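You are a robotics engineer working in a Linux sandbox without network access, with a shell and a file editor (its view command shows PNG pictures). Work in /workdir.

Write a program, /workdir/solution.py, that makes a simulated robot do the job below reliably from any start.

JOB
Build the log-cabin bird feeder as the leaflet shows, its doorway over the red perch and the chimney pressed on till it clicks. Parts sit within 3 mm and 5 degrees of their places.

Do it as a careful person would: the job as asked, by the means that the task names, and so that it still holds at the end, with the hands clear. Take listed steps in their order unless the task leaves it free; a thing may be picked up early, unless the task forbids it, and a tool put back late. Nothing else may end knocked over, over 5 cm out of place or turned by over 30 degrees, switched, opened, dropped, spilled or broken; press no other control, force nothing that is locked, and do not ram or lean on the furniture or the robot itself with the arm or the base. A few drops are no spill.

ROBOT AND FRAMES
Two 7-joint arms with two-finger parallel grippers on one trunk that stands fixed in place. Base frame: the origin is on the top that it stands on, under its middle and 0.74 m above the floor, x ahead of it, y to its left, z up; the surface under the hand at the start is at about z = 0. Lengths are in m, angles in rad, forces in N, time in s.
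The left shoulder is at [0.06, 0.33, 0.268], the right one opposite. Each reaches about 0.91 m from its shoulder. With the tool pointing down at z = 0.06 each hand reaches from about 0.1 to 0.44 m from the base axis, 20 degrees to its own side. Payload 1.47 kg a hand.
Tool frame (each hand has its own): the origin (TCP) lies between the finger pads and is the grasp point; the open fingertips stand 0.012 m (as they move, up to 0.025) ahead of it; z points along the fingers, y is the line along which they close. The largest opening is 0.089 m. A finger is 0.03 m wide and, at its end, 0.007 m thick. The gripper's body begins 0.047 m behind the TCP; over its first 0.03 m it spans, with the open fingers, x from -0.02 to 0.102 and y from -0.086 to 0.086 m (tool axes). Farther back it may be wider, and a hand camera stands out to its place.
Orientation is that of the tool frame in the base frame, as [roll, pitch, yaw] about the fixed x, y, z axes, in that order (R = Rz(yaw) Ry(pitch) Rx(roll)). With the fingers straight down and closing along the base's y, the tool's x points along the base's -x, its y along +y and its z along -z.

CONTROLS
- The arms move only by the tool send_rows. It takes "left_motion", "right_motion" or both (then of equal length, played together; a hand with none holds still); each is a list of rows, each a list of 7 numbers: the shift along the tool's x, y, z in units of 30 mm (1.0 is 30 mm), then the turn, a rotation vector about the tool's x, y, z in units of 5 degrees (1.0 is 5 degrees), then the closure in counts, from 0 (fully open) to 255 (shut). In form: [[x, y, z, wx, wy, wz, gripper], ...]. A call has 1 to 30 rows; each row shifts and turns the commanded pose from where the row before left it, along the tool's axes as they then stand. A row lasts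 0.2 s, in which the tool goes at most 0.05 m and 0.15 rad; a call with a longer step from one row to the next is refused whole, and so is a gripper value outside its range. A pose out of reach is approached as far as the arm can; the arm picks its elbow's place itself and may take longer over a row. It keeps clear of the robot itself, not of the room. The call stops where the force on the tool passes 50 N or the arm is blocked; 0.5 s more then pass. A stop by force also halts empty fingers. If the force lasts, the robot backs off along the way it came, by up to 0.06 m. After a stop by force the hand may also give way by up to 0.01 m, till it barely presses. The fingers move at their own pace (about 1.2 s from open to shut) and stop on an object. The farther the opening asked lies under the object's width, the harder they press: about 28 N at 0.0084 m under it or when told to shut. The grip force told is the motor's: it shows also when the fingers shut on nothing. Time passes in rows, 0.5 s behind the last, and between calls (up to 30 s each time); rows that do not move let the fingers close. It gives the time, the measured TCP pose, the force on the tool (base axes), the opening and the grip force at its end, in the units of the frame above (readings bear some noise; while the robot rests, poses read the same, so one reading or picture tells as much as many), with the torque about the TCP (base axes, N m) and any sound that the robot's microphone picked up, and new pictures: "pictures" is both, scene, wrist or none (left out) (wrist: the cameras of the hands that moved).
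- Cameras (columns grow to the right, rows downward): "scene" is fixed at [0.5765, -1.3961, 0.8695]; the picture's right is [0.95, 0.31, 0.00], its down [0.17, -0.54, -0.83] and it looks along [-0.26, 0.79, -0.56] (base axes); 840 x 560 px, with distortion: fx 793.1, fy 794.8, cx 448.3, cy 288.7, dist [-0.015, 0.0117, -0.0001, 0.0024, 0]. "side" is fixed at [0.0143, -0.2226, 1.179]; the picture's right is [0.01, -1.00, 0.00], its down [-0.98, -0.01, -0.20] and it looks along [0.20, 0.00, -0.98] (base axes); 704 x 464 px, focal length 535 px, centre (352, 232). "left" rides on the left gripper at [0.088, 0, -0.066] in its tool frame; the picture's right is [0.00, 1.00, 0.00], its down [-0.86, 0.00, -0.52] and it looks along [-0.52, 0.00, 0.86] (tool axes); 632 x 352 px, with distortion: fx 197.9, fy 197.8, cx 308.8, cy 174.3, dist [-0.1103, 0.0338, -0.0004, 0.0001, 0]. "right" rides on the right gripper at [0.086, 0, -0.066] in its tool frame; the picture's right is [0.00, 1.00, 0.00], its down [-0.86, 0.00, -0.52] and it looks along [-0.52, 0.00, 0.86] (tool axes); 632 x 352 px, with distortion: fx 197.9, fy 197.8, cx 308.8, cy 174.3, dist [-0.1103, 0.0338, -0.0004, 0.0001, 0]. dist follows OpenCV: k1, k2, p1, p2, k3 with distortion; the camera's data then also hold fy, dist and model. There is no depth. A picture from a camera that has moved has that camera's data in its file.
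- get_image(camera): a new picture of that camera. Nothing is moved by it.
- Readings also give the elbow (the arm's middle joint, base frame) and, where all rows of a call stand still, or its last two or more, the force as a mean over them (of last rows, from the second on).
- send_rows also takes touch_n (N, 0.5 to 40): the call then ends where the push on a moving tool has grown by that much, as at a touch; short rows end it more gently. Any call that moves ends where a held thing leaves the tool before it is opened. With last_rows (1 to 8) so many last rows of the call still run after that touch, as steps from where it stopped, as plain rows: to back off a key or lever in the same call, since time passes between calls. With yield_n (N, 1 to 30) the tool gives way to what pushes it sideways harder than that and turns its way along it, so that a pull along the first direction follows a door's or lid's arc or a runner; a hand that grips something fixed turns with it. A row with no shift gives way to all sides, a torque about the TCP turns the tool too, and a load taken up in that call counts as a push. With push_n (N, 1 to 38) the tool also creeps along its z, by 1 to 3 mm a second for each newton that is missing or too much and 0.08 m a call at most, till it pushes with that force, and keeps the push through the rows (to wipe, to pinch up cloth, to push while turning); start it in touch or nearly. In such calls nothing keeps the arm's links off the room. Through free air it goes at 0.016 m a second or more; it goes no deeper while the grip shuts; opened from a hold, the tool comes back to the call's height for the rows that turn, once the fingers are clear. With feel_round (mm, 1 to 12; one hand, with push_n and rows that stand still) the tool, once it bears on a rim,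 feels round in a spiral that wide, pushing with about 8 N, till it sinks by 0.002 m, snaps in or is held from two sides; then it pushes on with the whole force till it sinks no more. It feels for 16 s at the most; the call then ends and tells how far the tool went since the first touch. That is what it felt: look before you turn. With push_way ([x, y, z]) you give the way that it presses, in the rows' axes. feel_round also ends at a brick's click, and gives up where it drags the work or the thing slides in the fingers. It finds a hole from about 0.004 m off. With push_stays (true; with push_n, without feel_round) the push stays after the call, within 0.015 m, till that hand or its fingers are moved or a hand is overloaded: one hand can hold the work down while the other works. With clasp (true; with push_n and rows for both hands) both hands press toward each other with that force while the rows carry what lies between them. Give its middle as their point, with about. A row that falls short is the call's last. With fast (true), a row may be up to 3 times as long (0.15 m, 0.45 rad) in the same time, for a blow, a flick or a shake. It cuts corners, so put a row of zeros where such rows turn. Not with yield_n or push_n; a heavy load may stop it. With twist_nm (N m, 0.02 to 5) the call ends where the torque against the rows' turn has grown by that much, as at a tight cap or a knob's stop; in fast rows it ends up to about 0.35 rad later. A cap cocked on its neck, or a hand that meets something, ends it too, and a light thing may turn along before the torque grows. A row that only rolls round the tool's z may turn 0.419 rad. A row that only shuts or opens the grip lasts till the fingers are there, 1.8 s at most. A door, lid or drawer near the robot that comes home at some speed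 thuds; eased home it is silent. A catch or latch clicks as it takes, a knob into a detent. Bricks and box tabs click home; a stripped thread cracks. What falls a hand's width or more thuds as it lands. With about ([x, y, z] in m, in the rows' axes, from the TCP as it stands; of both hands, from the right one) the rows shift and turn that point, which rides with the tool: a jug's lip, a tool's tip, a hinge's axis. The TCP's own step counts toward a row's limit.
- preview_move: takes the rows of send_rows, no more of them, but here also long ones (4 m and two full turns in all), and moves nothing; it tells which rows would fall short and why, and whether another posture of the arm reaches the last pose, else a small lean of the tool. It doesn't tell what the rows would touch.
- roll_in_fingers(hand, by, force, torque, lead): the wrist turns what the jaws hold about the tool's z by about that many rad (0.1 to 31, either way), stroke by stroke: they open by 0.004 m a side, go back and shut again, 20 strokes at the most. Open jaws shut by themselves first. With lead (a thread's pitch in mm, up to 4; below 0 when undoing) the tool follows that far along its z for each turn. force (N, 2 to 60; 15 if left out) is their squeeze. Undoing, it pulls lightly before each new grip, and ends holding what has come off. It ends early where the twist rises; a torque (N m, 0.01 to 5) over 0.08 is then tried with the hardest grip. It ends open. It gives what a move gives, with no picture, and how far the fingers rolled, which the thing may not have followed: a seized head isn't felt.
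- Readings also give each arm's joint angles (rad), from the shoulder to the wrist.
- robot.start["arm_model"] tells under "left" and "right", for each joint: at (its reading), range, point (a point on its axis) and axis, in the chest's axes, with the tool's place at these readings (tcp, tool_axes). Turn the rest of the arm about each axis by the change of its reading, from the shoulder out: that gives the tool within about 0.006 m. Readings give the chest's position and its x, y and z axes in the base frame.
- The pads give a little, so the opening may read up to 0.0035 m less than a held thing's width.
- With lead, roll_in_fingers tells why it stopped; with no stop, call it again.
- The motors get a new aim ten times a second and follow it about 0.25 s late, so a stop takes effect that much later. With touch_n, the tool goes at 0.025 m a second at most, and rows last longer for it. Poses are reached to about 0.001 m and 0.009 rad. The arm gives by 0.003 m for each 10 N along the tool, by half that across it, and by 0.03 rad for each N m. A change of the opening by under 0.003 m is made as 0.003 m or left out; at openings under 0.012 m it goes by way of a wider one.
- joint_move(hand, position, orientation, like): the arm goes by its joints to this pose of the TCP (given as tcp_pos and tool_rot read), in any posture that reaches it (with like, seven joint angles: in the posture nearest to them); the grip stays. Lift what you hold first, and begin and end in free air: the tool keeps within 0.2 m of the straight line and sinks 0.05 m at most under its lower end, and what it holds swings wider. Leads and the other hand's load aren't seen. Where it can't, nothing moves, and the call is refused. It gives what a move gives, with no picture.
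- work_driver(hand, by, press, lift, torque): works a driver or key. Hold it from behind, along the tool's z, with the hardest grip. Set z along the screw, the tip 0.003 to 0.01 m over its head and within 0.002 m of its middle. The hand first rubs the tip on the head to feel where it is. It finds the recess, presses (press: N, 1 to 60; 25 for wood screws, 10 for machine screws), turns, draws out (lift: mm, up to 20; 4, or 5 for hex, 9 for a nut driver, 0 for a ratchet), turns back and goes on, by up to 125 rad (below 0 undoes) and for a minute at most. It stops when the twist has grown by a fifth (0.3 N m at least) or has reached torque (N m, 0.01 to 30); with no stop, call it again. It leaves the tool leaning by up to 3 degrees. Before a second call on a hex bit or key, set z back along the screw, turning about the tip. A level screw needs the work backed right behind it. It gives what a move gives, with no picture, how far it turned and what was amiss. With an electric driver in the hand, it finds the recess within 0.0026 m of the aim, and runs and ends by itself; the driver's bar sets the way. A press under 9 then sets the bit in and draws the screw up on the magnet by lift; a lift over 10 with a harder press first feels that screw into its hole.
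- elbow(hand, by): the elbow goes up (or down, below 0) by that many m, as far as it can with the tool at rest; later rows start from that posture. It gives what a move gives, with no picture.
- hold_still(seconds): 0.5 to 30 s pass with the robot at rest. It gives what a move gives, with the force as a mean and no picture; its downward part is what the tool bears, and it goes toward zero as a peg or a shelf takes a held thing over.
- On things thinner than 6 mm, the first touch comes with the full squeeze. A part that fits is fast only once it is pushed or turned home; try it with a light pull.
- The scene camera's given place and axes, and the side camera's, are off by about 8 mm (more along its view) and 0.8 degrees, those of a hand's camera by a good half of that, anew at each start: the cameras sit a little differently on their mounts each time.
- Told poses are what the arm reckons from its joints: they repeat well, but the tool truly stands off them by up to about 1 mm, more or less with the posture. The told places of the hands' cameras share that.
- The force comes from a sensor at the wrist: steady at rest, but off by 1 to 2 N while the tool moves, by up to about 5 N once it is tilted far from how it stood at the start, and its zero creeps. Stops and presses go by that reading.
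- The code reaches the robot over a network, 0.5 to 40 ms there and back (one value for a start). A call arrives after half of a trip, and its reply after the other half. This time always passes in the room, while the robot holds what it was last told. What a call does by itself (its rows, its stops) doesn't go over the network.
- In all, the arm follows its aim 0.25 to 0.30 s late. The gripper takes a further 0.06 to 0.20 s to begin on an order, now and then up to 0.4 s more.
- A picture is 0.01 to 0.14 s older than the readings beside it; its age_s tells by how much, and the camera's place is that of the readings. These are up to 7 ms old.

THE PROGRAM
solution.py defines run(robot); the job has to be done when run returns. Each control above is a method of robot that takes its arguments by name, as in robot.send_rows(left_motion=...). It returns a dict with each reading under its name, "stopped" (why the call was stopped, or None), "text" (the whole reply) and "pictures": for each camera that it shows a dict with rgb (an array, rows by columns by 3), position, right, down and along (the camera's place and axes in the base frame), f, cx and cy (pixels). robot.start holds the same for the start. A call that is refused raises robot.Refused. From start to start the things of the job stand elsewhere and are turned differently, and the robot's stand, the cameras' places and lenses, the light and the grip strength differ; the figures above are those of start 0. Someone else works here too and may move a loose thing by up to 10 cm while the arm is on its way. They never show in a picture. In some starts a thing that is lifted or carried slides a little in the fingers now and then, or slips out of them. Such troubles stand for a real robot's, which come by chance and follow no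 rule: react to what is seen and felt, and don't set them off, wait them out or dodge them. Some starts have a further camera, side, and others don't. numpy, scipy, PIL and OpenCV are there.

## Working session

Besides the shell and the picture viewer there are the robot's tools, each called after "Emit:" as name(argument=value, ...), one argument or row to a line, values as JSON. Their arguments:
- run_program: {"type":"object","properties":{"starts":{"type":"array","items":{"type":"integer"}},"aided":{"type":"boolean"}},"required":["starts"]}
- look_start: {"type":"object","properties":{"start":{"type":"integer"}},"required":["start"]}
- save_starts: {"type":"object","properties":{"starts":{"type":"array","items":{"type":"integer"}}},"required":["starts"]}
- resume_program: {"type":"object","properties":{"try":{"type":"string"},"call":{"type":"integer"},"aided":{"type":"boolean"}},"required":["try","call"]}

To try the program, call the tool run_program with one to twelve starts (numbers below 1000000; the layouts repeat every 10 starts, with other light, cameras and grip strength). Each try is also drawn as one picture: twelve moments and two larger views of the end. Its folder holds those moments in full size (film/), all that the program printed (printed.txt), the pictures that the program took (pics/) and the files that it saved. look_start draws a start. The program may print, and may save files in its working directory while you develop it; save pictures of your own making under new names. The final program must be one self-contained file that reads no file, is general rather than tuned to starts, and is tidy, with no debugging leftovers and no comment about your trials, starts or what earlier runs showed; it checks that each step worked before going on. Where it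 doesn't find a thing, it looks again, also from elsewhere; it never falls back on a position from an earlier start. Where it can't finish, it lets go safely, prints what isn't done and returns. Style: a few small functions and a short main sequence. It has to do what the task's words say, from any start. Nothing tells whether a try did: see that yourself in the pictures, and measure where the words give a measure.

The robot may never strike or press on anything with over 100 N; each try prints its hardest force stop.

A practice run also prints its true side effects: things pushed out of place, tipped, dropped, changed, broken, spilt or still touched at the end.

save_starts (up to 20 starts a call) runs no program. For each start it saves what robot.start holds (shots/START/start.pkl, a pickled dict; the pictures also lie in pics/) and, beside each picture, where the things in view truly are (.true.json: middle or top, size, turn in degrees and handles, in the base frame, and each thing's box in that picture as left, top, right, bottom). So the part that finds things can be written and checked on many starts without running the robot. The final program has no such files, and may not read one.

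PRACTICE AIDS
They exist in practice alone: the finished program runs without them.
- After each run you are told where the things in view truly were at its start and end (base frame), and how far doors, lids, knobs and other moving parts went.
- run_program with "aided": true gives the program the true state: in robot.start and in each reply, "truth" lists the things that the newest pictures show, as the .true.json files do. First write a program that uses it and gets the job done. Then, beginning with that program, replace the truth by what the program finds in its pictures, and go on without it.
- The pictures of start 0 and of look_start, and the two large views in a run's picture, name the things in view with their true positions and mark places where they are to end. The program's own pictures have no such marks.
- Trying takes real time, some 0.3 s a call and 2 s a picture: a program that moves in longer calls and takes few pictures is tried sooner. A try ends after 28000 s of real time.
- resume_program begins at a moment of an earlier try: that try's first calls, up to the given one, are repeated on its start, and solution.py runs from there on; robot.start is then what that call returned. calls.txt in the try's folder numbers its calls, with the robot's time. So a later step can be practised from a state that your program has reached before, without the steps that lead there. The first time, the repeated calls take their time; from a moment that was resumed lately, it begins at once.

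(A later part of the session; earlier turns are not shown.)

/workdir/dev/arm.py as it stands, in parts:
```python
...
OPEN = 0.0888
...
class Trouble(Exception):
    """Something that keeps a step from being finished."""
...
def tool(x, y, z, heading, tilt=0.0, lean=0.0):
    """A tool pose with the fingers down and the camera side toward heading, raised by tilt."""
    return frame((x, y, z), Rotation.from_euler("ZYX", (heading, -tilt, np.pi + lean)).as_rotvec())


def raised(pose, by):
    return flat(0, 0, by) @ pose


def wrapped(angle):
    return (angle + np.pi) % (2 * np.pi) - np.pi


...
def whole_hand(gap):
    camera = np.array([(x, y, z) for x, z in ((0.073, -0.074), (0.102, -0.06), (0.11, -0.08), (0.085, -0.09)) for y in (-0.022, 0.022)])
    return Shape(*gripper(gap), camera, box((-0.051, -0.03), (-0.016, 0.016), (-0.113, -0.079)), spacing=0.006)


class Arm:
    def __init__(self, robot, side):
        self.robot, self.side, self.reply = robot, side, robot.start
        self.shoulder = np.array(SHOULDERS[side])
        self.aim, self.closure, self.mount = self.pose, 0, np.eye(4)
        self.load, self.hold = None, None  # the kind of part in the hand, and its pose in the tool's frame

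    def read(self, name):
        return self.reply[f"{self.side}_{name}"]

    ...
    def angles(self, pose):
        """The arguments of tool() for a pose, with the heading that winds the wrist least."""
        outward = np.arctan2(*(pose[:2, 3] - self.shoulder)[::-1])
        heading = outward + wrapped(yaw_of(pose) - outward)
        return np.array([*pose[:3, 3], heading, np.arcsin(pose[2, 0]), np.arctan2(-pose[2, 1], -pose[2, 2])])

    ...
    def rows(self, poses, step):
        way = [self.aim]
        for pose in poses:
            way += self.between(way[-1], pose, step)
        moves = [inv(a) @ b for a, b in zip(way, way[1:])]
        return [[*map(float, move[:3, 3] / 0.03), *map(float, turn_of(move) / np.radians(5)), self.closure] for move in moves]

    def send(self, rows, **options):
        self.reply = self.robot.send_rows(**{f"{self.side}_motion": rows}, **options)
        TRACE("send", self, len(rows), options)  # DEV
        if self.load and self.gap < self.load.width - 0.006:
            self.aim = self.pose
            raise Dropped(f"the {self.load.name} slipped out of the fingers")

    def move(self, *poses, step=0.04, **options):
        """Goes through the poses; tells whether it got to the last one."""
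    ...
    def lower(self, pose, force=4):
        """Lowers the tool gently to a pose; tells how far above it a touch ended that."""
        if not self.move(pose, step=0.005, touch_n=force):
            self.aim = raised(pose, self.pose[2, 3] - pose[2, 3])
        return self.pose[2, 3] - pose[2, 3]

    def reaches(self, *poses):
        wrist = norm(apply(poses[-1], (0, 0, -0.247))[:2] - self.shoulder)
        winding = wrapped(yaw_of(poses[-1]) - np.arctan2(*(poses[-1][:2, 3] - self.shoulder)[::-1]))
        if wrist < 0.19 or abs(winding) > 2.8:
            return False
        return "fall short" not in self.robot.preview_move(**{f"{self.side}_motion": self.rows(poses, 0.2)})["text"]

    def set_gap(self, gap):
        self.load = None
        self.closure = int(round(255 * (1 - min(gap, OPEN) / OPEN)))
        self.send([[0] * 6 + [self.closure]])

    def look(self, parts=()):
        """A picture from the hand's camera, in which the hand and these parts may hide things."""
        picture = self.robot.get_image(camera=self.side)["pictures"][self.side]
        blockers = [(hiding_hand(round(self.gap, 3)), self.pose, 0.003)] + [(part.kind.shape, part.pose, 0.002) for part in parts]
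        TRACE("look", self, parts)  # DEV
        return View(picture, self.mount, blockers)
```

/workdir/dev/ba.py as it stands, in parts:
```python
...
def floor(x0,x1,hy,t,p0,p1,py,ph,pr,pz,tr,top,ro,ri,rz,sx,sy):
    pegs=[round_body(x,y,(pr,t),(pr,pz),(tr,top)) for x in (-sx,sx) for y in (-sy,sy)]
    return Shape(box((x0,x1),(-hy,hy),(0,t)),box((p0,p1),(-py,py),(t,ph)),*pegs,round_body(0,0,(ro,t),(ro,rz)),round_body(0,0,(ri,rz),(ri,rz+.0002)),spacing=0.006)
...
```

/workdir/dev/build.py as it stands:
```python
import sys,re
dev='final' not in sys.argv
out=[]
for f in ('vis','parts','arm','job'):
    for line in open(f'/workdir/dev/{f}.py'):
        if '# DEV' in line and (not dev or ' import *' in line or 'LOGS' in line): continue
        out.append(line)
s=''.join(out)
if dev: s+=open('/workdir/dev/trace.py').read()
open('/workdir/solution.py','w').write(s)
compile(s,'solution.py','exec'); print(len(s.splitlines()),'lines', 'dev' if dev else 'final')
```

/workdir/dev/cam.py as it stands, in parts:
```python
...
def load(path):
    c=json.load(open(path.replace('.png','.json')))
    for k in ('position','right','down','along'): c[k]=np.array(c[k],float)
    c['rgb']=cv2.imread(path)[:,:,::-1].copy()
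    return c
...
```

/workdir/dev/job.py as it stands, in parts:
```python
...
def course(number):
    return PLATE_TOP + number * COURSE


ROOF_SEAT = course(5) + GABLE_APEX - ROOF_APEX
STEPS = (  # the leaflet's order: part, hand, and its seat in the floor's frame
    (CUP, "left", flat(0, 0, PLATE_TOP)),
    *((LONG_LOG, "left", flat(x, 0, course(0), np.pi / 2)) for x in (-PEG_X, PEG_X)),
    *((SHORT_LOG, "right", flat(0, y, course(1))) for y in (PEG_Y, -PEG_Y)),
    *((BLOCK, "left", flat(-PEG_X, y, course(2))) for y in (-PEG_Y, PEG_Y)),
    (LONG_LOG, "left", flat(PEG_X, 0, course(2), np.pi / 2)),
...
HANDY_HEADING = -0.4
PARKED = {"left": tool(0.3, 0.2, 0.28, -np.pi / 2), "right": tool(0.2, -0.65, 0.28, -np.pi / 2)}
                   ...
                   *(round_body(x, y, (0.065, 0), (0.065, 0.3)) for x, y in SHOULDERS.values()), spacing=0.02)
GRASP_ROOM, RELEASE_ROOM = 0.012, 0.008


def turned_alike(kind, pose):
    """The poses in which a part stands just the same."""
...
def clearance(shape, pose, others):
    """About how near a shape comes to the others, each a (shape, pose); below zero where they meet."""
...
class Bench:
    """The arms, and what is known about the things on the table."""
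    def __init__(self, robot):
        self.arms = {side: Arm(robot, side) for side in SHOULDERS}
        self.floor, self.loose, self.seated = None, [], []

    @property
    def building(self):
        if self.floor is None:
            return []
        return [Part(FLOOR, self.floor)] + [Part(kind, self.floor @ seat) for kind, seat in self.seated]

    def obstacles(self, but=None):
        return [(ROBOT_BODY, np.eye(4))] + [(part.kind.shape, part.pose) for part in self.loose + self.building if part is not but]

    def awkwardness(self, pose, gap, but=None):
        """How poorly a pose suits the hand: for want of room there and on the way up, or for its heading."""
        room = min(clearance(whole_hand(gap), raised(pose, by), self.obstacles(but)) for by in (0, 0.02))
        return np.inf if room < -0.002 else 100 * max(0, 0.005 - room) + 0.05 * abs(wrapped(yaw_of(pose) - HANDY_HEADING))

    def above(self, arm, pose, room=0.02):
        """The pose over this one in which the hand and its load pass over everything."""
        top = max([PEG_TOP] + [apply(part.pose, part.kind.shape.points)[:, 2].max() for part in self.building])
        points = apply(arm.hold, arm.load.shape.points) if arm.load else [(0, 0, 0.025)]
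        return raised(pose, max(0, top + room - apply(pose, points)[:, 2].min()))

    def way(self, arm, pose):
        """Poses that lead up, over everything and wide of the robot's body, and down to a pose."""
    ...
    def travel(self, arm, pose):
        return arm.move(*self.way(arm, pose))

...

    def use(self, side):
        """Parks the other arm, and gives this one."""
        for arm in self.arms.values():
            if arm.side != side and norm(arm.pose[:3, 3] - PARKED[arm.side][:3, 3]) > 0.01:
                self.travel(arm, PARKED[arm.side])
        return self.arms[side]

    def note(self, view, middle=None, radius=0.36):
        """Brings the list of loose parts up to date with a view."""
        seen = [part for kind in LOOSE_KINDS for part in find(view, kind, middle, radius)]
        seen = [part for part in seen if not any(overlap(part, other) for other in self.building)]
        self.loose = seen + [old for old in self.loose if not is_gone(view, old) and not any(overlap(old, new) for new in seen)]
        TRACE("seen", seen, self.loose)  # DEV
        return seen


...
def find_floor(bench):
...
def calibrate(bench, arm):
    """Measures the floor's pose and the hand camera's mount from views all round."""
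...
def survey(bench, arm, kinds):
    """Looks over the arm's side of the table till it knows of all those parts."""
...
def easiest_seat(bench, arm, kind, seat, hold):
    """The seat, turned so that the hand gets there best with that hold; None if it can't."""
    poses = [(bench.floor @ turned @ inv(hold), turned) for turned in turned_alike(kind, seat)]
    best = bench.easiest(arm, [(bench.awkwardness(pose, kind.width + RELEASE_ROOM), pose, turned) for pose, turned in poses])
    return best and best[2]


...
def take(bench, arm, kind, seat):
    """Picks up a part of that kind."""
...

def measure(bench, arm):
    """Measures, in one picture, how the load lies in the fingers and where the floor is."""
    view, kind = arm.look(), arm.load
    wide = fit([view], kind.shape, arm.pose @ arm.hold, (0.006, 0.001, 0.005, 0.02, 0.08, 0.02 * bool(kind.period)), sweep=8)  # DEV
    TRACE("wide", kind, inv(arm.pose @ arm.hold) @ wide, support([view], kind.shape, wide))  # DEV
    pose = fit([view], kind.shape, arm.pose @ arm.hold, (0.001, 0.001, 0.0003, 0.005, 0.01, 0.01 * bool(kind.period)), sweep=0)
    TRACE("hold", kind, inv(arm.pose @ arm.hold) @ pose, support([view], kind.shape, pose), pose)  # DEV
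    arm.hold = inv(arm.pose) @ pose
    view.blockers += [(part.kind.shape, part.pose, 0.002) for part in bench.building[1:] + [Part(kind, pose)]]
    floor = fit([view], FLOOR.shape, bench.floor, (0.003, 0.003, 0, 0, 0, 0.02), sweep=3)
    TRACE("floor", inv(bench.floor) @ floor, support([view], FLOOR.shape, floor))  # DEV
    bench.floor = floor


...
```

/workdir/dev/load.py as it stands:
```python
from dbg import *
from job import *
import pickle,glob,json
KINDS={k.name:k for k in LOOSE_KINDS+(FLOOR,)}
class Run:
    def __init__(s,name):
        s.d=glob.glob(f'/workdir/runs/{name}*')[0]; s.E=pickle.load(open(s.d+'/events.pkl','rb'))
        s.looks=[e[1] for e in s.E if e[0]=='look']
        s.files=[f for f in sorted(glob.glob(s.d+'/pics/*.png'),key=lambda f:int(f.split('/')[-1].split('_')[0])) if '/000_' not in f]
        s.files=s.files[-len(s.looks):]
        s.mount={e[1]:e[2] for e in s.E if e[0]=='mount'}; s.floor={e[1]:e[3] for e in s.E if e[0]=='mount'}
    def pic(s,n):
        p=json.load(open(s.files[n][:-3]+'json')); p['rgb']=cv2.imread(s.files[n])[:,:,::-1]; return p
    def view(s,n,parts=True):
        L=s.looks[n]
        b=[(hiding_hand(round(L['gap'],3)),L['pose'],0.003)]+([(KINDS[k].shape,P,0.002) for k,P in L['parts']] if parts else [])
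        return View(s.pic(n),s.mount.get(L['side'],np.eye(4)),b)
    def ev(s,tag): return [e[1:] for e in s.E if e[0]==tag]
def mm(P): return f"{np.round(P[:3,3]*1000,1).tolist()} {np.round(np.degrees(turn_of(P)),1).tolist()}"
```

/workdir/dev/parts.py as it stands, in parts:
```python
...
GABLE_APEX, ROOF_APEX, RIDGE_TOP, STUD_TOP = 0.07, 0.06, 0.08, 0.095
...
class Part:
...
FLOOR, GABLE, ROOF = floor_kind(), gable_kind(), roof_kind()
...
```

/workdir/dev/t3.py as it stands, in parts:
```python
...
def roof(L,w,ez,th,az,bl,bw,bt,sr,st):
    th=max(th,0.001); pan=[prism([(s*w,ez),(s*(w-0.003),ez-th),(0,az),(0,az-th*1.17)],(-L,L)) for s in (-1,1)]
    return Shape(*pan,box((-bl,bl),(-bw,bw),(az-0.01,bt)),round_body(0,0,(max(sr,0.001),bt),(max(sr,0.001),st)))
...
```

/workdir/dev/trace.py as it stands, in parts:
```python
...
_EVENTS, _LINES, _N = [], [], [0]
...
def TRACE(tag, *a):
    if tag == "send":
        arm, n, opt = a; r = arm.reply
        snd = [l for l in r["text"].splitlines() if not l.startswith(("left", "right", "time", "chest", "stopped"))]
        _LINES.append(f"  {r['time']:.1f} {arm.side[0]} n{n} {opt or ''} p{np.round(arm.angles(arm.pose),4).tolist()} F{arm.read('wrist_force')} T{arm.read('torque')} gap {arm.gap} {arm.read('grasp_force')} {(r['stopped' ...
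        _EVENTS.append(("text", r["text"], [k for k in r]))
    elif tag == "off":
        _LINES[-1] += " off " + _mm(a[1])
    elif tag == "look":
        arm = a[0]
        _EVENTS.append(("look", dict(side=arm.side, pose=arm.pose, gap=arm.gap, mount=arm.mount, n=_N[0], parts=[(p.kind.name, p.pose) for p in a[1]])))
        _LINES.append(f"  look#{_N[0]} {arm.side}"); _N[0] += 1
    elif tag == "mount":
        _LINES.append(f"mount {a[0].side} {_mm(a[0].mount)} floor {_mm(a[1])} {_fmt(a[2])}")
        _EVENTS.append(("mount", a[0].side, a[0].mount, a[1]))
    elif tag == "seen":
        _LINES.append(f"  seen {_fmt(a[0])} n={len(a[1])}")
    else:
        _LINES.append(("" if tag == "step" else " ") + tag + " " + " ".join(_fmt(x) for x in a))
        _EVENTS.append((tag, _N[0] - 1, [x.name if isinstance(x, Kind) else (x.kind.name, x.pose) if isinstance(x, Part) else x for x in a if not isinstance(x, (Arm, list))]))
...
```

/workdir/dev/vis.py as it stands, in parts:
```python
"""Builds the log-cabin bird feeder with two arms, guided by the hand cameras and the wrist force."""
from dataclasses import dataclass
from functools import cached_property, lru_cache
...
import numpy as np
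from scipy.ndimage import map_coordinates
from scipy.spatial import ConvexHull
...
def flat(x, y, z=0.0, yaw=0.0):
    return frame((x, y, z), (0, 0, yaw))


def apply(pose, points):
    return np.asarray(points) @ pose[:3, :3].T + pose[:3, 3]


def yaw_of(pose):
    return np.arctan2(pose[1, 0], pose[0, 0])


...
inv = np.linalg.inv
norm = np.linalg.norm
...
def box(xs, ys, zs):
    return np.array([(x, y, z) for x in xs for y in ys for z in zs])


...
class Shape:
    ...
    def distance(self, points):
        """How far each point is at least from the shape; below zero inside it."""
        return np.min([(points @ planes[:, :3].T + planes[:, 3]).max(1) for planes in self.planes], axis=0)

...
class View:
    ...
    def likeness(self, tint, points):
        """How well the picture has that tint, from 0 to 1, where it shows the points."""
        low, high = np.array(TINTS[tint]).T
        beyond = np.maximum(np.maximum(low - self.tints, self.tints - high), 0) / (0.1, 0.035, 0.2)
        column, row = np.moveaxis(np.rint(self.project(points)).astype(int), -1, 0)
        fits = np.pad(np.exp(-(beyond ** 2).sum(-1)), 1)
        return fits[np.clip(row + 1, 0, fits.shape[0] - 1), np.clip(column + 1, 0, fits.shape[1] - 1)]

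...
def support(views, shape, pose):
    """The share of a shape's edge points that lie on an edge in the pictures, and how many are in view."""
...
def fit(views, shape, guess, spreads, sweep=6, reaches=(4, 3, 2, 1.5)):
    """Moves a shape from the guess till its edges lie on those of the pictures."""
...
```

```bash
cd /workdir
python3 - <<'EOF'
def rep(a,b):
    global s
    assert a in s,a
    s=s.replace(a,b)
p='/workdir/dev/arm.py'; s=open(p).read()
rep('''        return "fall short" not in self.robot.preview_move(**{f"{self.side}_motion": self.rows(poses, 0.2)})["text"]''',
'''        verdict = self.robot.preview_move(**{f"{self.side}_motion": self.rows(poses, 0.2)})["text"]
        TRACE("preview", self.angles(poses[-1]).round(3), verdict)  # DEV
        return "fall short" not in verdict''')
rep('''        TRACE("send",''','''        self.snaps += "snap" in self.reply.get("heard", "") or "click" in self.reply.get("heard", "")
        TRACE("send",''')
rep("        self.load, self.hold = None, None  #","        self.snaps = 0\n        self.load, self.hold = None, None  #")
s=s.replace('''"snap" in self.reply.get("heard", "") or "click" in self.reply.get("heard", "")''','''bool(re.search("heard:.*(snap|click)", self.reply["text"]))''')
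open(p,'w').write(s)
p='/workdir/dev/vis.py'; s=open(p).read(); rep("from dataclasses","import re\nfrom dataclasses"); open(p,'w').write(s)
p='/workdir/dev/trace.py'; s=open(p).read()
rep('''    elif tag == "off":''','''    elif tag == "preview":
        if "short" in a[1]: _LINES.append(f"  preview {a[0].tolist()} {a[1][20:200]}")
    elif tag == "off":''')
open(p,'w').write(s)

p='/workdir/dev/job.py'; s=open(p).read()
rep("ROOF_SEAT = course(5) + GABLE_APEX - ROOF_APEX","ROOF_SEAT = 0.126")
rep("GRASP_ROOM, RELEASE_ROOM = 0.012, 0.008\n",'''GRASP_ROOM, RELEASE_ROOM = 0.012, 0.008
NUDGES = [flat(reach * np.cos(way), reach * np.sin(way)) for reach in (0.0012, 0.0022) for way in np.radians((0, 180, 60, 240, 120, 300))]
CELLS = box(np.arange(-0.2, 0.8, 0.01), np.arange(-1.0, 0.6, 0.01), [0])
''')
rep("None, [], []\n","None, [], []\n        self.clear = np.zeros(len(CELLS), bool)  # the cells seen to be table, with at most known parts on it\n")
rep('''        return np.inf if room < -0.002 else 100 * max(0, 0.005 - room) + 0.05 * abs(wrapped(yaw_of(pose) - HANDY_HEADING))
''','''        if room < -0.002:
            return np.inf
        points = apply(pose, whole_hand(gap).points)
        unknown = self.unknown(points[points[:, 2] < 0.14])
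        return 100 * max(0, 0.005 - room) + 3 * unknown + 0.05 * abs(wrapped(yaw_of(pose) - HANDY_HEADING))

    def unknown(self, points):
        """The share of the points that lie over or next to anything but table and known parts."""
        blocked = binary_dilation(~self.clear.reshape(100, 160), iterations=2)
        row, column = np.rint((points - CELLS[0])[:, :2] / 0.01).astype(int).T
        return blocked[row.clip(0, 99), column.clip(0, 159)].sum() / max(len(points), 1)
''')
rep('''        TRACE("seen",''','''        self.clear |= view.likeness("table", CELLS) > 0.7
        for part in seen + self.building[:1]:
            self.clear |= part.kind.shape.distance(apply(inv(part.pose), CELLS + (0, 0, 0.01))) < 0.04
        self.clear |= (norm(CELLS[:, :2] - view.pose[:2, 3], axis=1) < 0) 
        TRACE("seen",''')
s=s.replace("        self.clear |= (norm(CELLS[:, :2] - view.pose[:2, 3], axis=1) < 0) \n","")
rep('''    def use(self, side):
        """Parks the other arm, and gives this one."""
        for arm in self.arms.values():
            if arm.side != side and norm(arm.pose[:3, 3] - PARKED[arm.side][:3, 3]) > 0.01:
                self.travel(arm, PARKED[arm.side])
''','''    def park(self, but=None):
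        for side, arm in self.arms.items():
            if side != but and norm(arm.pose[:3, 3] - PARKED[side][:3, 3]) > 0.01:
                self.travel(arm, PARKED[side])

    def use(self, side):
        self.park(but=side)
''')
s=s[:s.index('def measure(')]+'''def measure_hold(arm, view):
    """Measures how the load lies in the fingers; it may have slid."""
    kind, guess, turns = arm.load, arm.pose @ arm.hold, bool(arm.load.period)
    still = fit([view], kind.shape, guess, (0.001, 0.001, 0.0003, 0.005, 0.01, 0.01 * turns), sweep=0)
    slid = fit([view], kind.shape, guess, (0.006, 0.001, 0.005, 0.02, 0.08, 0.02 * turns), sweep=10)
    TRACE("wide", kind, inv(guess) @ slid, support([view], kind.shape, slid))  # DEV
    TRACE("hold", kind, inv(guess) @ still, support([view], kind.shape, still), still)  # DEV
    pose = slid if support([view], kind.shape, slid)[0] > support([view], kind.shape, still)[0] + 0.15 else still
    if pose is slid: TRACE("SLID")  # DEV
    arm.hold = inv(arm.pose) @ pose


def measure_building(bench, view):
    """Follows the building, which stands loose, by its floor or, once that is hidden, by its roof."""
    guide = next((part for part in bench.building if part.kind is ROOF), bench.building[0])
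    view.blockers += [(part.kind.shape, part.pose, 0.002) for part in bench.building[1:] if guide.kind is FLOOR]
    pose = fit([view], guide.kind.shape, guide.pose, (0.003, 0.003, 0, 0, 0, 0.02), sweep=3)
    TRACE("floor", inv(guide.pose) @ pose, support([view], guide.kind.shape, pose))  # DEV
    bench.floor = pose @ inv(guide.pose) @ bench.floor


def sink(arm, goal):
    """Lowers the load for as long as it keeps going; tells how far above the goal it stays."""
    left = np.inf
    for force in (4, 6, 6, 8, 8, 8):
        before, left = left, arm.lower(raised(goal, -0.004), force) - 0.004
        if left < 0.0015 or before - left < 0.001:
            break
    return left


def work_in(arm, goal):
    """Lowers the load to the goal, trying a little to all sides where it catches; tells whether it got there."""
    left = sink(arm, goal)
    for nudge in NUDGES:
        if left < 0.003:
            break
        TRACE("nudge", nudge, left)  # DEV
        arm.move(raised(arm.aim, 0.003), raised(nudge @ goal, left + 0.003))
        left = sink(arm, nudge @ goal)
    return left < 0.003


def put(bench, arm, seat):
    """Brings the load to its seat and lets go of it there; tells whether that could be done."""
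    kind = arm.load
    arm.move(bench.above(arm, arm.aim))
    turned = easiest_seat(bench, arm, kind, seat, arm.hold)
    for _ in range(3):
        if turned is None or not bench.travel(arm, bench.above(arm, bench.floor @ turned @ inv(arm.hold))):
            return False
        view = arm.look()
        measure_hold(arm, view)
        view.blockers.append((kind.shape, arm.pose @ arm.hold, 0.002))
        measure_building(bench, view)
        goal = bench.floor @ turned @ inv(arm.hold)
        arm.move(bench.above(arm, goal, 0.006))
        if work_in(arm, goal):
            TRACE("seated", inv(bench.floor @ turned) @ arm.pose @ arm.hold)  # DEV
            release(bench, arm)
            return True
        TRACE("miss", arm.pose[2, 3] - goal[2, 3])  # DEV
        arm.look()  # DEV
    return False


def release(bench, arm):
    """Lets go of the load and rises clear of it."""
    clear = raised(arm.aim, max(0.06, bench.above(arm, arm.aim)[2, 3] - arm.aim[2, 3]))
    arm.set_gap(arm.load.width + RELEASE_ROOM)
    arm.move(clear)


def set_down(bench, arm):
    """Sets the load down on the nearest free piece of table where it is easy to take again."""
    kind, here = arm.load, arm.pose @ arm.hold
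    spots = box(np.arange(0.1, 0.48, 0.02), np.arange(-0.8, 0.3, 0.02), yaw_of(here) + np.radians((0, -45, 45, -90, 90)))
    outward = norm(spots[:, :2] - arm.shoulder, axis=1)
    spots = spots[(outward > 0.27) & (outward < 0.5)]
    for x, y, yaw in sorted(spots, key=lambda spot: norm((spot - (*here[:2, 3], yaw_of(here))) * (1, 1, 0.05))):
        spot = flat(x, y, 0, yaw)
        goal = spot @ inv(arm.hold)
        if bench.unknown(apply(spot, kind.shape.points)) == 0 and clearance(kind.shape, spot, bench.obstacles()) > 0.025 \\
                and bench.awkwardness(goal, kind.width + GRASP_ROOM) < 0.3 and arm.reaches(*bench.way(arm, goal)):
            TRACE("setdown", kind, spot)  # DEV
            bench.travel(arm, raised(goal, 0.06))
            sink(arm, goal)
            release(bench, arm)
            bench.loose.append(Part(kind, spot))
            return
    raise Trouble(f"there is no free spot for the {kind.name}")


def check_seat(bench, arm, kind, seat):
    """Makes sure by sight that the part sits in its place."""
    view, place = arm.look(bench.building), bench.floor @ seat
    pose = fit([view], kind.shape, place, (0.003, 0.003, 0, 0, 0, 0.03 * bool(kind.period)), sweep=3)
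    TRACE("check", kind, inv(place) @ pose, support([view], kind.shape, pose))  # DEV
    bench.seated.append((kind, seat))


def press_chimney(bench, arm):
    """Presses on the chimney with the shut fingertips, ever harder, till it clicks."""
    top = raised(arm.aim, (bench.building[-1].pose[2, 3] + 0.04 + 0.025) - arm.aim[2, 3])
    top = tool(*bench.building[-1].pose[:2, 3], top[2, 3], yaw_of(arm.aim))
    arm.move(raised(top, 0.025))
    arm.set_gap(0)
    arm.lower(raised(top, -0.005), 3)
    for force in (12, 22, 30, 38, 38):
        if not arm.snaps:
            arm.send([[0] * 6 + [arm.closure]] * 10, push_n=force)
    arm.aim = arm.pose
    arm.move(raised(top, 0.05))
    if not arm.snaps:
        raise Trouble("the chimney did not click")


def add(bench, arm, kind, seat):
    """Does one step of the leaflet."""
    for _ in range(4):
        take(bench, arm, kind, seat)
        if put(bench, arm, seat):
            return check_seat(bench, arm, kind, seat)
        set_down(bench, arm)
    raise Trouble(f"the {kind.name} would not go home")


def run(robot):
    bench = Bench(robot)
    try:
        find_floor(bench)
        for side in ("left", "right"):
            calibrate(bench, bench.use(side))
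            survey(bench, bench.arms[side], [kind for kind, hand, _ in STEPS if hand == side])
        for kind, side, seat in STEPS:
            arm = bench.use(side)
            TRACE("step", kind, seat)  # DEV
            add(bench, arm, kind, seat)
        press_chimney(bench, arm)
        bench.park()
    except Trouble as trouble:
        print("Not done:", trouble)
        arm.set_gap(OPEN)  # DEV
        arm.move(raised(bench.above(arm, arm.aim), 0.08))  # DEV
        arm.look()  # DEV
'''
open(p,'w').write(s)
p='/workdir/dev/vis.py'; s=open(p).read(); rep("import map_coordinates","import binary_dilation, map_coordinates"); open(p,'w').write(s)
EOF
cd dev; python3 - <<'EOF'
from load import *
r=Run('014_start3')
class R: start=pickle.load(open('../shots/3/start.pkl','rb'))
b=Bench(R()); b.floor=r.floor['left']; print(len(CELLS))
for n in (6,7,13,14): b.note(r.view(n))
im=cv2.resize(b.clear.reshape(100,160).astype(np.uint8)[::-1,::-1]*255,None,fx=4,fy=4,interpolation=0); cv2.imwrite('../v/a.png',im)
EOF
cd ..; python3 dev/build.py
```

```text
16000
971 lines dev
```

View /workdir/v/a.png

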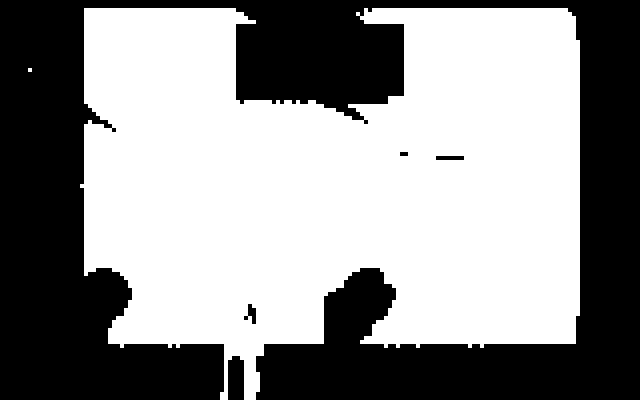

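```bash
cd /workdir; ls; cat dev/vis.py
```

```text
dev
pics
runs
shots
solution.py
start0
v
"""Builds the log-cabin bird feeder with two arms, guided by the hand cameras and the wrist force."""
import re
from dataclasses import dataclass
from functools import cached_property, lru_cache

import cv2
import numpy as np
from scipy.ndimage import binary_dilation, map_coordinates
from scipy.spatial import ConvexHull
from scipy.spatial.transform import Rotation


# ---------------------------------------------------------------- frames

def frame(shift=(0, 0, 0), turn=(0, 0, 0)):
    """A 4 x 4 pose from a shift and a rotation vector."""
    pose = np.eye(4)
    pose[:3, :3] = Rotation.from_rotvec(turn).as_matrix()
    pose[:3, 3] = shift
    return pose


def flat(x, y, z=0.0, yaw=0.0):
    return frame((x, y, z), (0, 0, yaw))


def apply(pose, points):
    return np.asarray(points) @ pose[:3, :3].T + pose[:3, 3]


def yaw_of(pose):
    return np.arctan2(pose[1, 0], pose[0, 0])


def turn_of(pose):
    return Rotation.from_matrix(pose[:3, :3]).as_rotvec()


inv = np.linalg.inv
norm = np.linalg.norm


# ---------------------------------------------------------------- shapes

def box(xs, ys, zs):
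    return np.array([(x, y, z) for x in xs for y in ys for z in zs])


def prism(section, xs):
    """A section in (y, z), drawn out along x."""
    return np.array([(x, y, z) for x in xs for y, z in section])


def round_body(x, y, *rims):
    """An upright round body through its rims, each (radius, z)."""
    angles = np.linspace(0, 2 * np.pi, 20, endpoint=False)
    return np.array([(x + r * np.cos(a), y + r * np.sin(a), z) for r, z in rims for a in angles])


class Shape:
    """Convex solids, with points along their edges to be matched with a picture's edges."""

    def __init__(self, *solids, spacing=0.004):
        self.planes, rows = [], []
        for corners in solids:
            hull = ConvexHull(corners)
            self.planes.append(np.unique(hull.equations.round(6), axis=0))
            normals = hull.equations[:, :3]
            for i, neighbours in enumerate(hull.neighbors):
                for k, j in enumerate(neighbours):
                    if j > i and normals[i] @ normals[j] < 0.9999:
                        a, b = corners[np.delete(hull.simplices[i], k)]
                        count = max(1, round(norm(b - a) / spacing))
                        for share in (np.arange(count) + 0.5) / count:
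                            rows.append((a + share * (b - a), (b - a) / count, normals[i], normals[j]))
        self.points, self.along, self.face_a, self.face_b = np.array(rows).transpose(1, 0, 2)

    def hides(self, eye, points, margin):
        """Which points have one of the solids, grown by margin, between them and the eye."""
        hidden = np.zeros(len(points), bool)
        for planes in self.planes:
            start = points @ planes[:, :3].T + planes[:, 3] - margin
            slope = (eye - points) @ planes[:, :3].T
            cross = -start / np.where(np.abs(slope) < 1e-12, 1e-12, slope)
            enter = np.where(slope < 0, cross, 0).max(axis=1)
            leave = np.where(slope >= 0, cross, 1).min(axis=1)
            hidden |= np.maximum(enter, 0) < np.minimum(leave, 1)
        return hidden

    def distance(self, points):
        """How far each point is at least from the shape; below zero inside it."""
        return np.min([(points @ planes[:, :3].T + planes[:, 3]).max(1) for planes in self.planes], axis=0)

    def visible_edges(self, eye):
        """Edge points that lie on the outline or on a sharp crease, seen from the eye."""
        to_eye = eye - self.points
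        a, b = (self.face_a * to_eye).sum(1) > 0, (self.face_b * to_eye).sum(1) > 0
        sharp = (self.face_a * self.face_b).sum(1) < 0.5
        chosen = np.flatnonzero((a != b) | (a & b & sharp))
        return chosen[~self.hides(eye, self.points[chosen], -0.0002)]


# ---------------------------------------------------------------- pictures

# Ranges of warmth, greenness and lightness.
TINTS = {
    "table": ((-0.4, 0.15), (-0.06, 0.06), (-1.2, 1.0)),
    "orange": ((0.72, 1.8), (0.03, 0.25), (-0.6, 1.0)),
    "brown": ((0.55, 1.6), (-0.14, -0.015), (-1.2, 0.1)),
    "red": ((0.65, 3.0), (-0.9, -0.2), (-2.5, 0.6)),
    "seeds": ((0.35, 0.85), (-0.04, 0.1), (-1.6, -0.15)),
    "white": ((0.2, 0.5), (-0.05, 0.05), (0.15, 1.5)),
    "beige": ((0.45, 0.75), (0.0, 0.1), (-0.6, 0.6)),
    "green": ((0.1, 0.9), (0.11, 0.5), (-2.0, 0.3)),
}


class View:
    """One picture, with the camera's pose and the things known to stand in front of it."""

    def __init__(self, picture, mount=np.eye(4), blockers=()):
        self.rgb = cv2.GaussianBlur(picture["rgb"].astype(np.float32), (0, 0), 0.7)
        axes = np.array([picture[k] for k in ("right", "down", "along")]).T
        self.told = frame(picture["position"], Rotation.from_matrix(axes).as_rotvec())
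        self.pose = self.told @ mount
        self.focal = np.array([picture["f"], picture.get("fy", picture["f"])])
        self.centre = np.array([picture["cx"], picture["cy"]])
        self.dist = picture.get("dist", np.zeros(5))
        self.blockers = list(blockers)

    def project(self, points, pose=None):
        local = apply(inv(self.pose if pose is None else pose), points)
        x, y = np.moveaxis(np.clip(local[..., :2] / np.maximum(local[..., 2:], 1e-3), -3, 3), -1, 0)
        k1, k2, p1, p2, k3 = self.dist
        r2 = x * x + y * y
        gain = 1 + r2 * (k1 + r2 * (k2 + r2 * k3))
        bent = (x * gain + 2 * p1 * x * y + p2 * (r2 + 2 * x * x), y * gain + p1 * (r2 + 2 * y * y) + 2 * p2 * x * y)
        return np.stack(bent, -1) * self.focal + self.centre

    def shows(self, points, border=4):
        pixels = self.project(points)
        shown = ((pixels > border) & (pixels < np.array(self.rgb.shape[1::-1]) - 1 - border)).all(-1)
        for shape, pose, margin in self.blockers:
            back = inv(pose)
            shown &= ~shape.hides(apply(back, self.pose[:3, 3]), apply(back, points), margin)
        return shown

    @cached_property
    def tints(self):
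        """Each pixel's warmth, greenness and lightness, against those of the blue table top."""
        spots = box(np.arange(0.1, 0.5, 0.01), np.arange(-0.8, 0.35, 0.01), [0])
        seen = self.colours(self.project(spots[self.shows(spots)])) + 4
        blueness = seen[:, 2] / seen[:, 0]
        table = np.median(seen[blueness >= np.percentile(blueness, 70)], axis=0)
        red, green, blue = np.moveaxis(np.log((self.rgb + 4) / table), -1, 0)
        return np.stack([red - blue, green - (red + blue) / 2, (red + green + blue) / 3], -1)

    def likeness(self, tint, points):
        """How well the picture has that tint, from 0 to 1, where it shows the points."""
        low, high = np.array(TINTS[tint]).T
        beyond = np.maximum(np.maximum(low - self.tints, self.tints - high), 0) / (0.1, 0.035, 0.2)
        column, row = np.moveaxis(np.rint(self.project(points)).astype(int), -1, 0)
        fits = np.pad(np.exp(-(beyond ** 2).sum(-1)), 1)
        return fits[np.clip(row + 1, 0, fits.shape[0] - 1), np.clip(column + 1, 0, fits.shape[1] - 1)]

    def colours(self, pixels):
        where = [pixels[..., 1], pixels[..., 0]]
        return np.stack([map_coordinates(self.rgb[..., c], where, order=1, mode="nearest") for c in range(3)], -1)


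STEP = 0.25


def edge_strength(view, pixels, normals, reach):
    """How sharply the colour changes at each quarter pixel along the normals."""
    offsets = np.arange(-reach - 3 * STEP, reach + 3.5 * STEP, STEP)
    line = pixels[:, None] + offsets[:, None] * normals[:, None]
    side = normals[:, None, ::-1] * (1, -1)
    profile = sum(view.colours(line + k * side) for k in (-1, 0, 1)) / 3
    change = norm(profile[:, 6:] - profile[:, :-6], axis=-1)
    return offsets[3:-3], change / (profile.mean((1, 2))[:, None] + 60)


def match_edges(view, shape, pose, reach, sweep=0):
    """Pairs a shape's edge points with the picture's edges, after a common shift of up to sweep pixels.

    Gives the points, the pixels where they are seen, the edges' normals and a weight for each."""
    chosen = shape.visible_edges(apply(inv(pose), view.pose[:3, 3]))
    chosen = chosen[view.shows(apply(pose, shape.points[chosen]))]
    points = shape.points[chosen]
    if not len(points):
        return points, np.zeros((0, 2)), np.zeros((0, 2)), np.zeros(0)
    pixels = view.project(apply(pose, points))
    ahead = (view.project(apply(pose, points + 0.01 * shape.along[chosen])) - pixels) * 100
    lengths = norm(ahead, axis=1) + 1e-9
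    normals, room = ahead[:, ::-1] * (1, -1) / lengths[:, None], np.minimum(lengths / 3, 1)
    if sweep:
        offsets, strength = edge_strength(view, pixels, normals, 1.5 * sweep)
        shifts = np.mgrid[-sweep:sweep + 0.1, -sweep:sweep + 0.1].reshape(2, -1).T
        columns = np.rint((normals @ shifts.T - offsets[0]) / STEP).astype(int)
        total = room @ np.take_along_axis(np.minimum(strength, 0.3), columns, 1)
        pixels = pixels + shifts[total.argmax()]
    offsets, strength = edge_strength(view, pixels, normals, reach)
    left, middle, right = strength[:, :-2], strength[:, 1:-1], strength[:, 2:]
    peaks = middle * (middle >= left) * (middle > right) * np.exp(-(offsets[1:-1] / reach) ** 2)
    at = np.arange(len(points)), peaks.argmax(1)
    fine = 0.5 * (left[at] - right[at]) / np.minimum(left[at] - 2 * middle[at] + right[at], -1e-9)
    found = offsets[1:-1][at[1]] + STEP * np.clip(fine, -1, 1)
    weights = room * np.clip((middle[at] * (peaks[at] > 0) - 0.04) / 0.16, 0, 1)
    return points, pixels + found[:, None] * normals, normals, weights


def edge_misses(view, match, pose, camera=None):
    points, pixels, normals, _ = match
    return ((view.project(apply(pose, points), camera) - pixels) * normals).sum(1)


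def solve(misses, weights, spreads, start):
    """The offsets, each expected within its spread, that best remove the misses; outliers count little."""
    free = np.flatnonzero(spreads)
    x = np.array(start, float)
    for scale in (4, 2, 1, 0.7, 0.5, 0.5):
        miss = misses(x)
        slopes = np.array([(misses(x + 1e-5 * np.eye(len(x))[k]) - miss) / 1e-5 for k in free]).T
        trust = weights / (1 + (miss / scale) ** 2)
        prior = np.asarray(spreads)[free] ** -2.0
        x[free] -= np.linalg.solve(slopes.T @ (trust[:, None] * slopes) + np.diag(prior),
                                   slopes.T @ (trust * miss) + prior * x[free])
    return x


def support(views, shape, pose):
    """The share of a shape's edge points that lie on an edge in the pictures, and how many are in view."""
    good = []
    for view in views:
        match = match_edges(view, shape, pose, 2.0)
        good.extend((np.abs(edge_misses(view, match, pose)) < 1.0) & (match[3] > 0.02))
    return (np.mean(good) if good else 0.0), len(good)


def fit(views, shape, guess, spreads, sweep=6, reaches=(4, 3, 2, 1.5)):
    """Moves a shape from the guess till its edges lie on those of the pictures."""
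    def moved(x):
        return guess @ frame(x[:3], x[3:])

    def misses(x):
        return np.concatenate([edge_misses(view, match, moved(x)) for view, match in zip(views, matches)])

    x = np.zeros(6)
    for reach in reaches:
        matches = [match_edges(view, shape, moved(x), reach, sweep) for view in views]
        x, sweep = solve(misses, np.concatenate([match[3] for match in matches]), spreads, x), 0
    return moved(x)


def fit_mount(views, shape, guess):
    """Finds how a hand camera truly sits on its mount, and a shape's pose, from several views of it."""
    def moved(x):
        return guess @ flat(x[6], x[7], 0, x[8])

    def misses(x):
        mount = frame(x[:3], x[3:6])
        return np.concatenate([edge_misses(view, match, moved(x), view.told @ mount)
                               for view, match in zip(views, matches)])

    x = np.zeros(9)
    for reach, sweep in ((4, 16), (4, 8), (3, 3), (2, 0), (1.5, 0), (1.5, 0)):
        matches = [match_edges(view, shape, moved(x), reach, sweep) for view in views]
        x = solve(misses, np.concatenate([match[3] for match in matches]), [0.005] * 3 + [0.01] * 3 + [0.02, 0.02, 0.1], x)
        for view in views:
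            view.pose = view.told @ frame(x[:3], x[3:6])
    return frame(x[:3], x[3:6]), moved(x)
```

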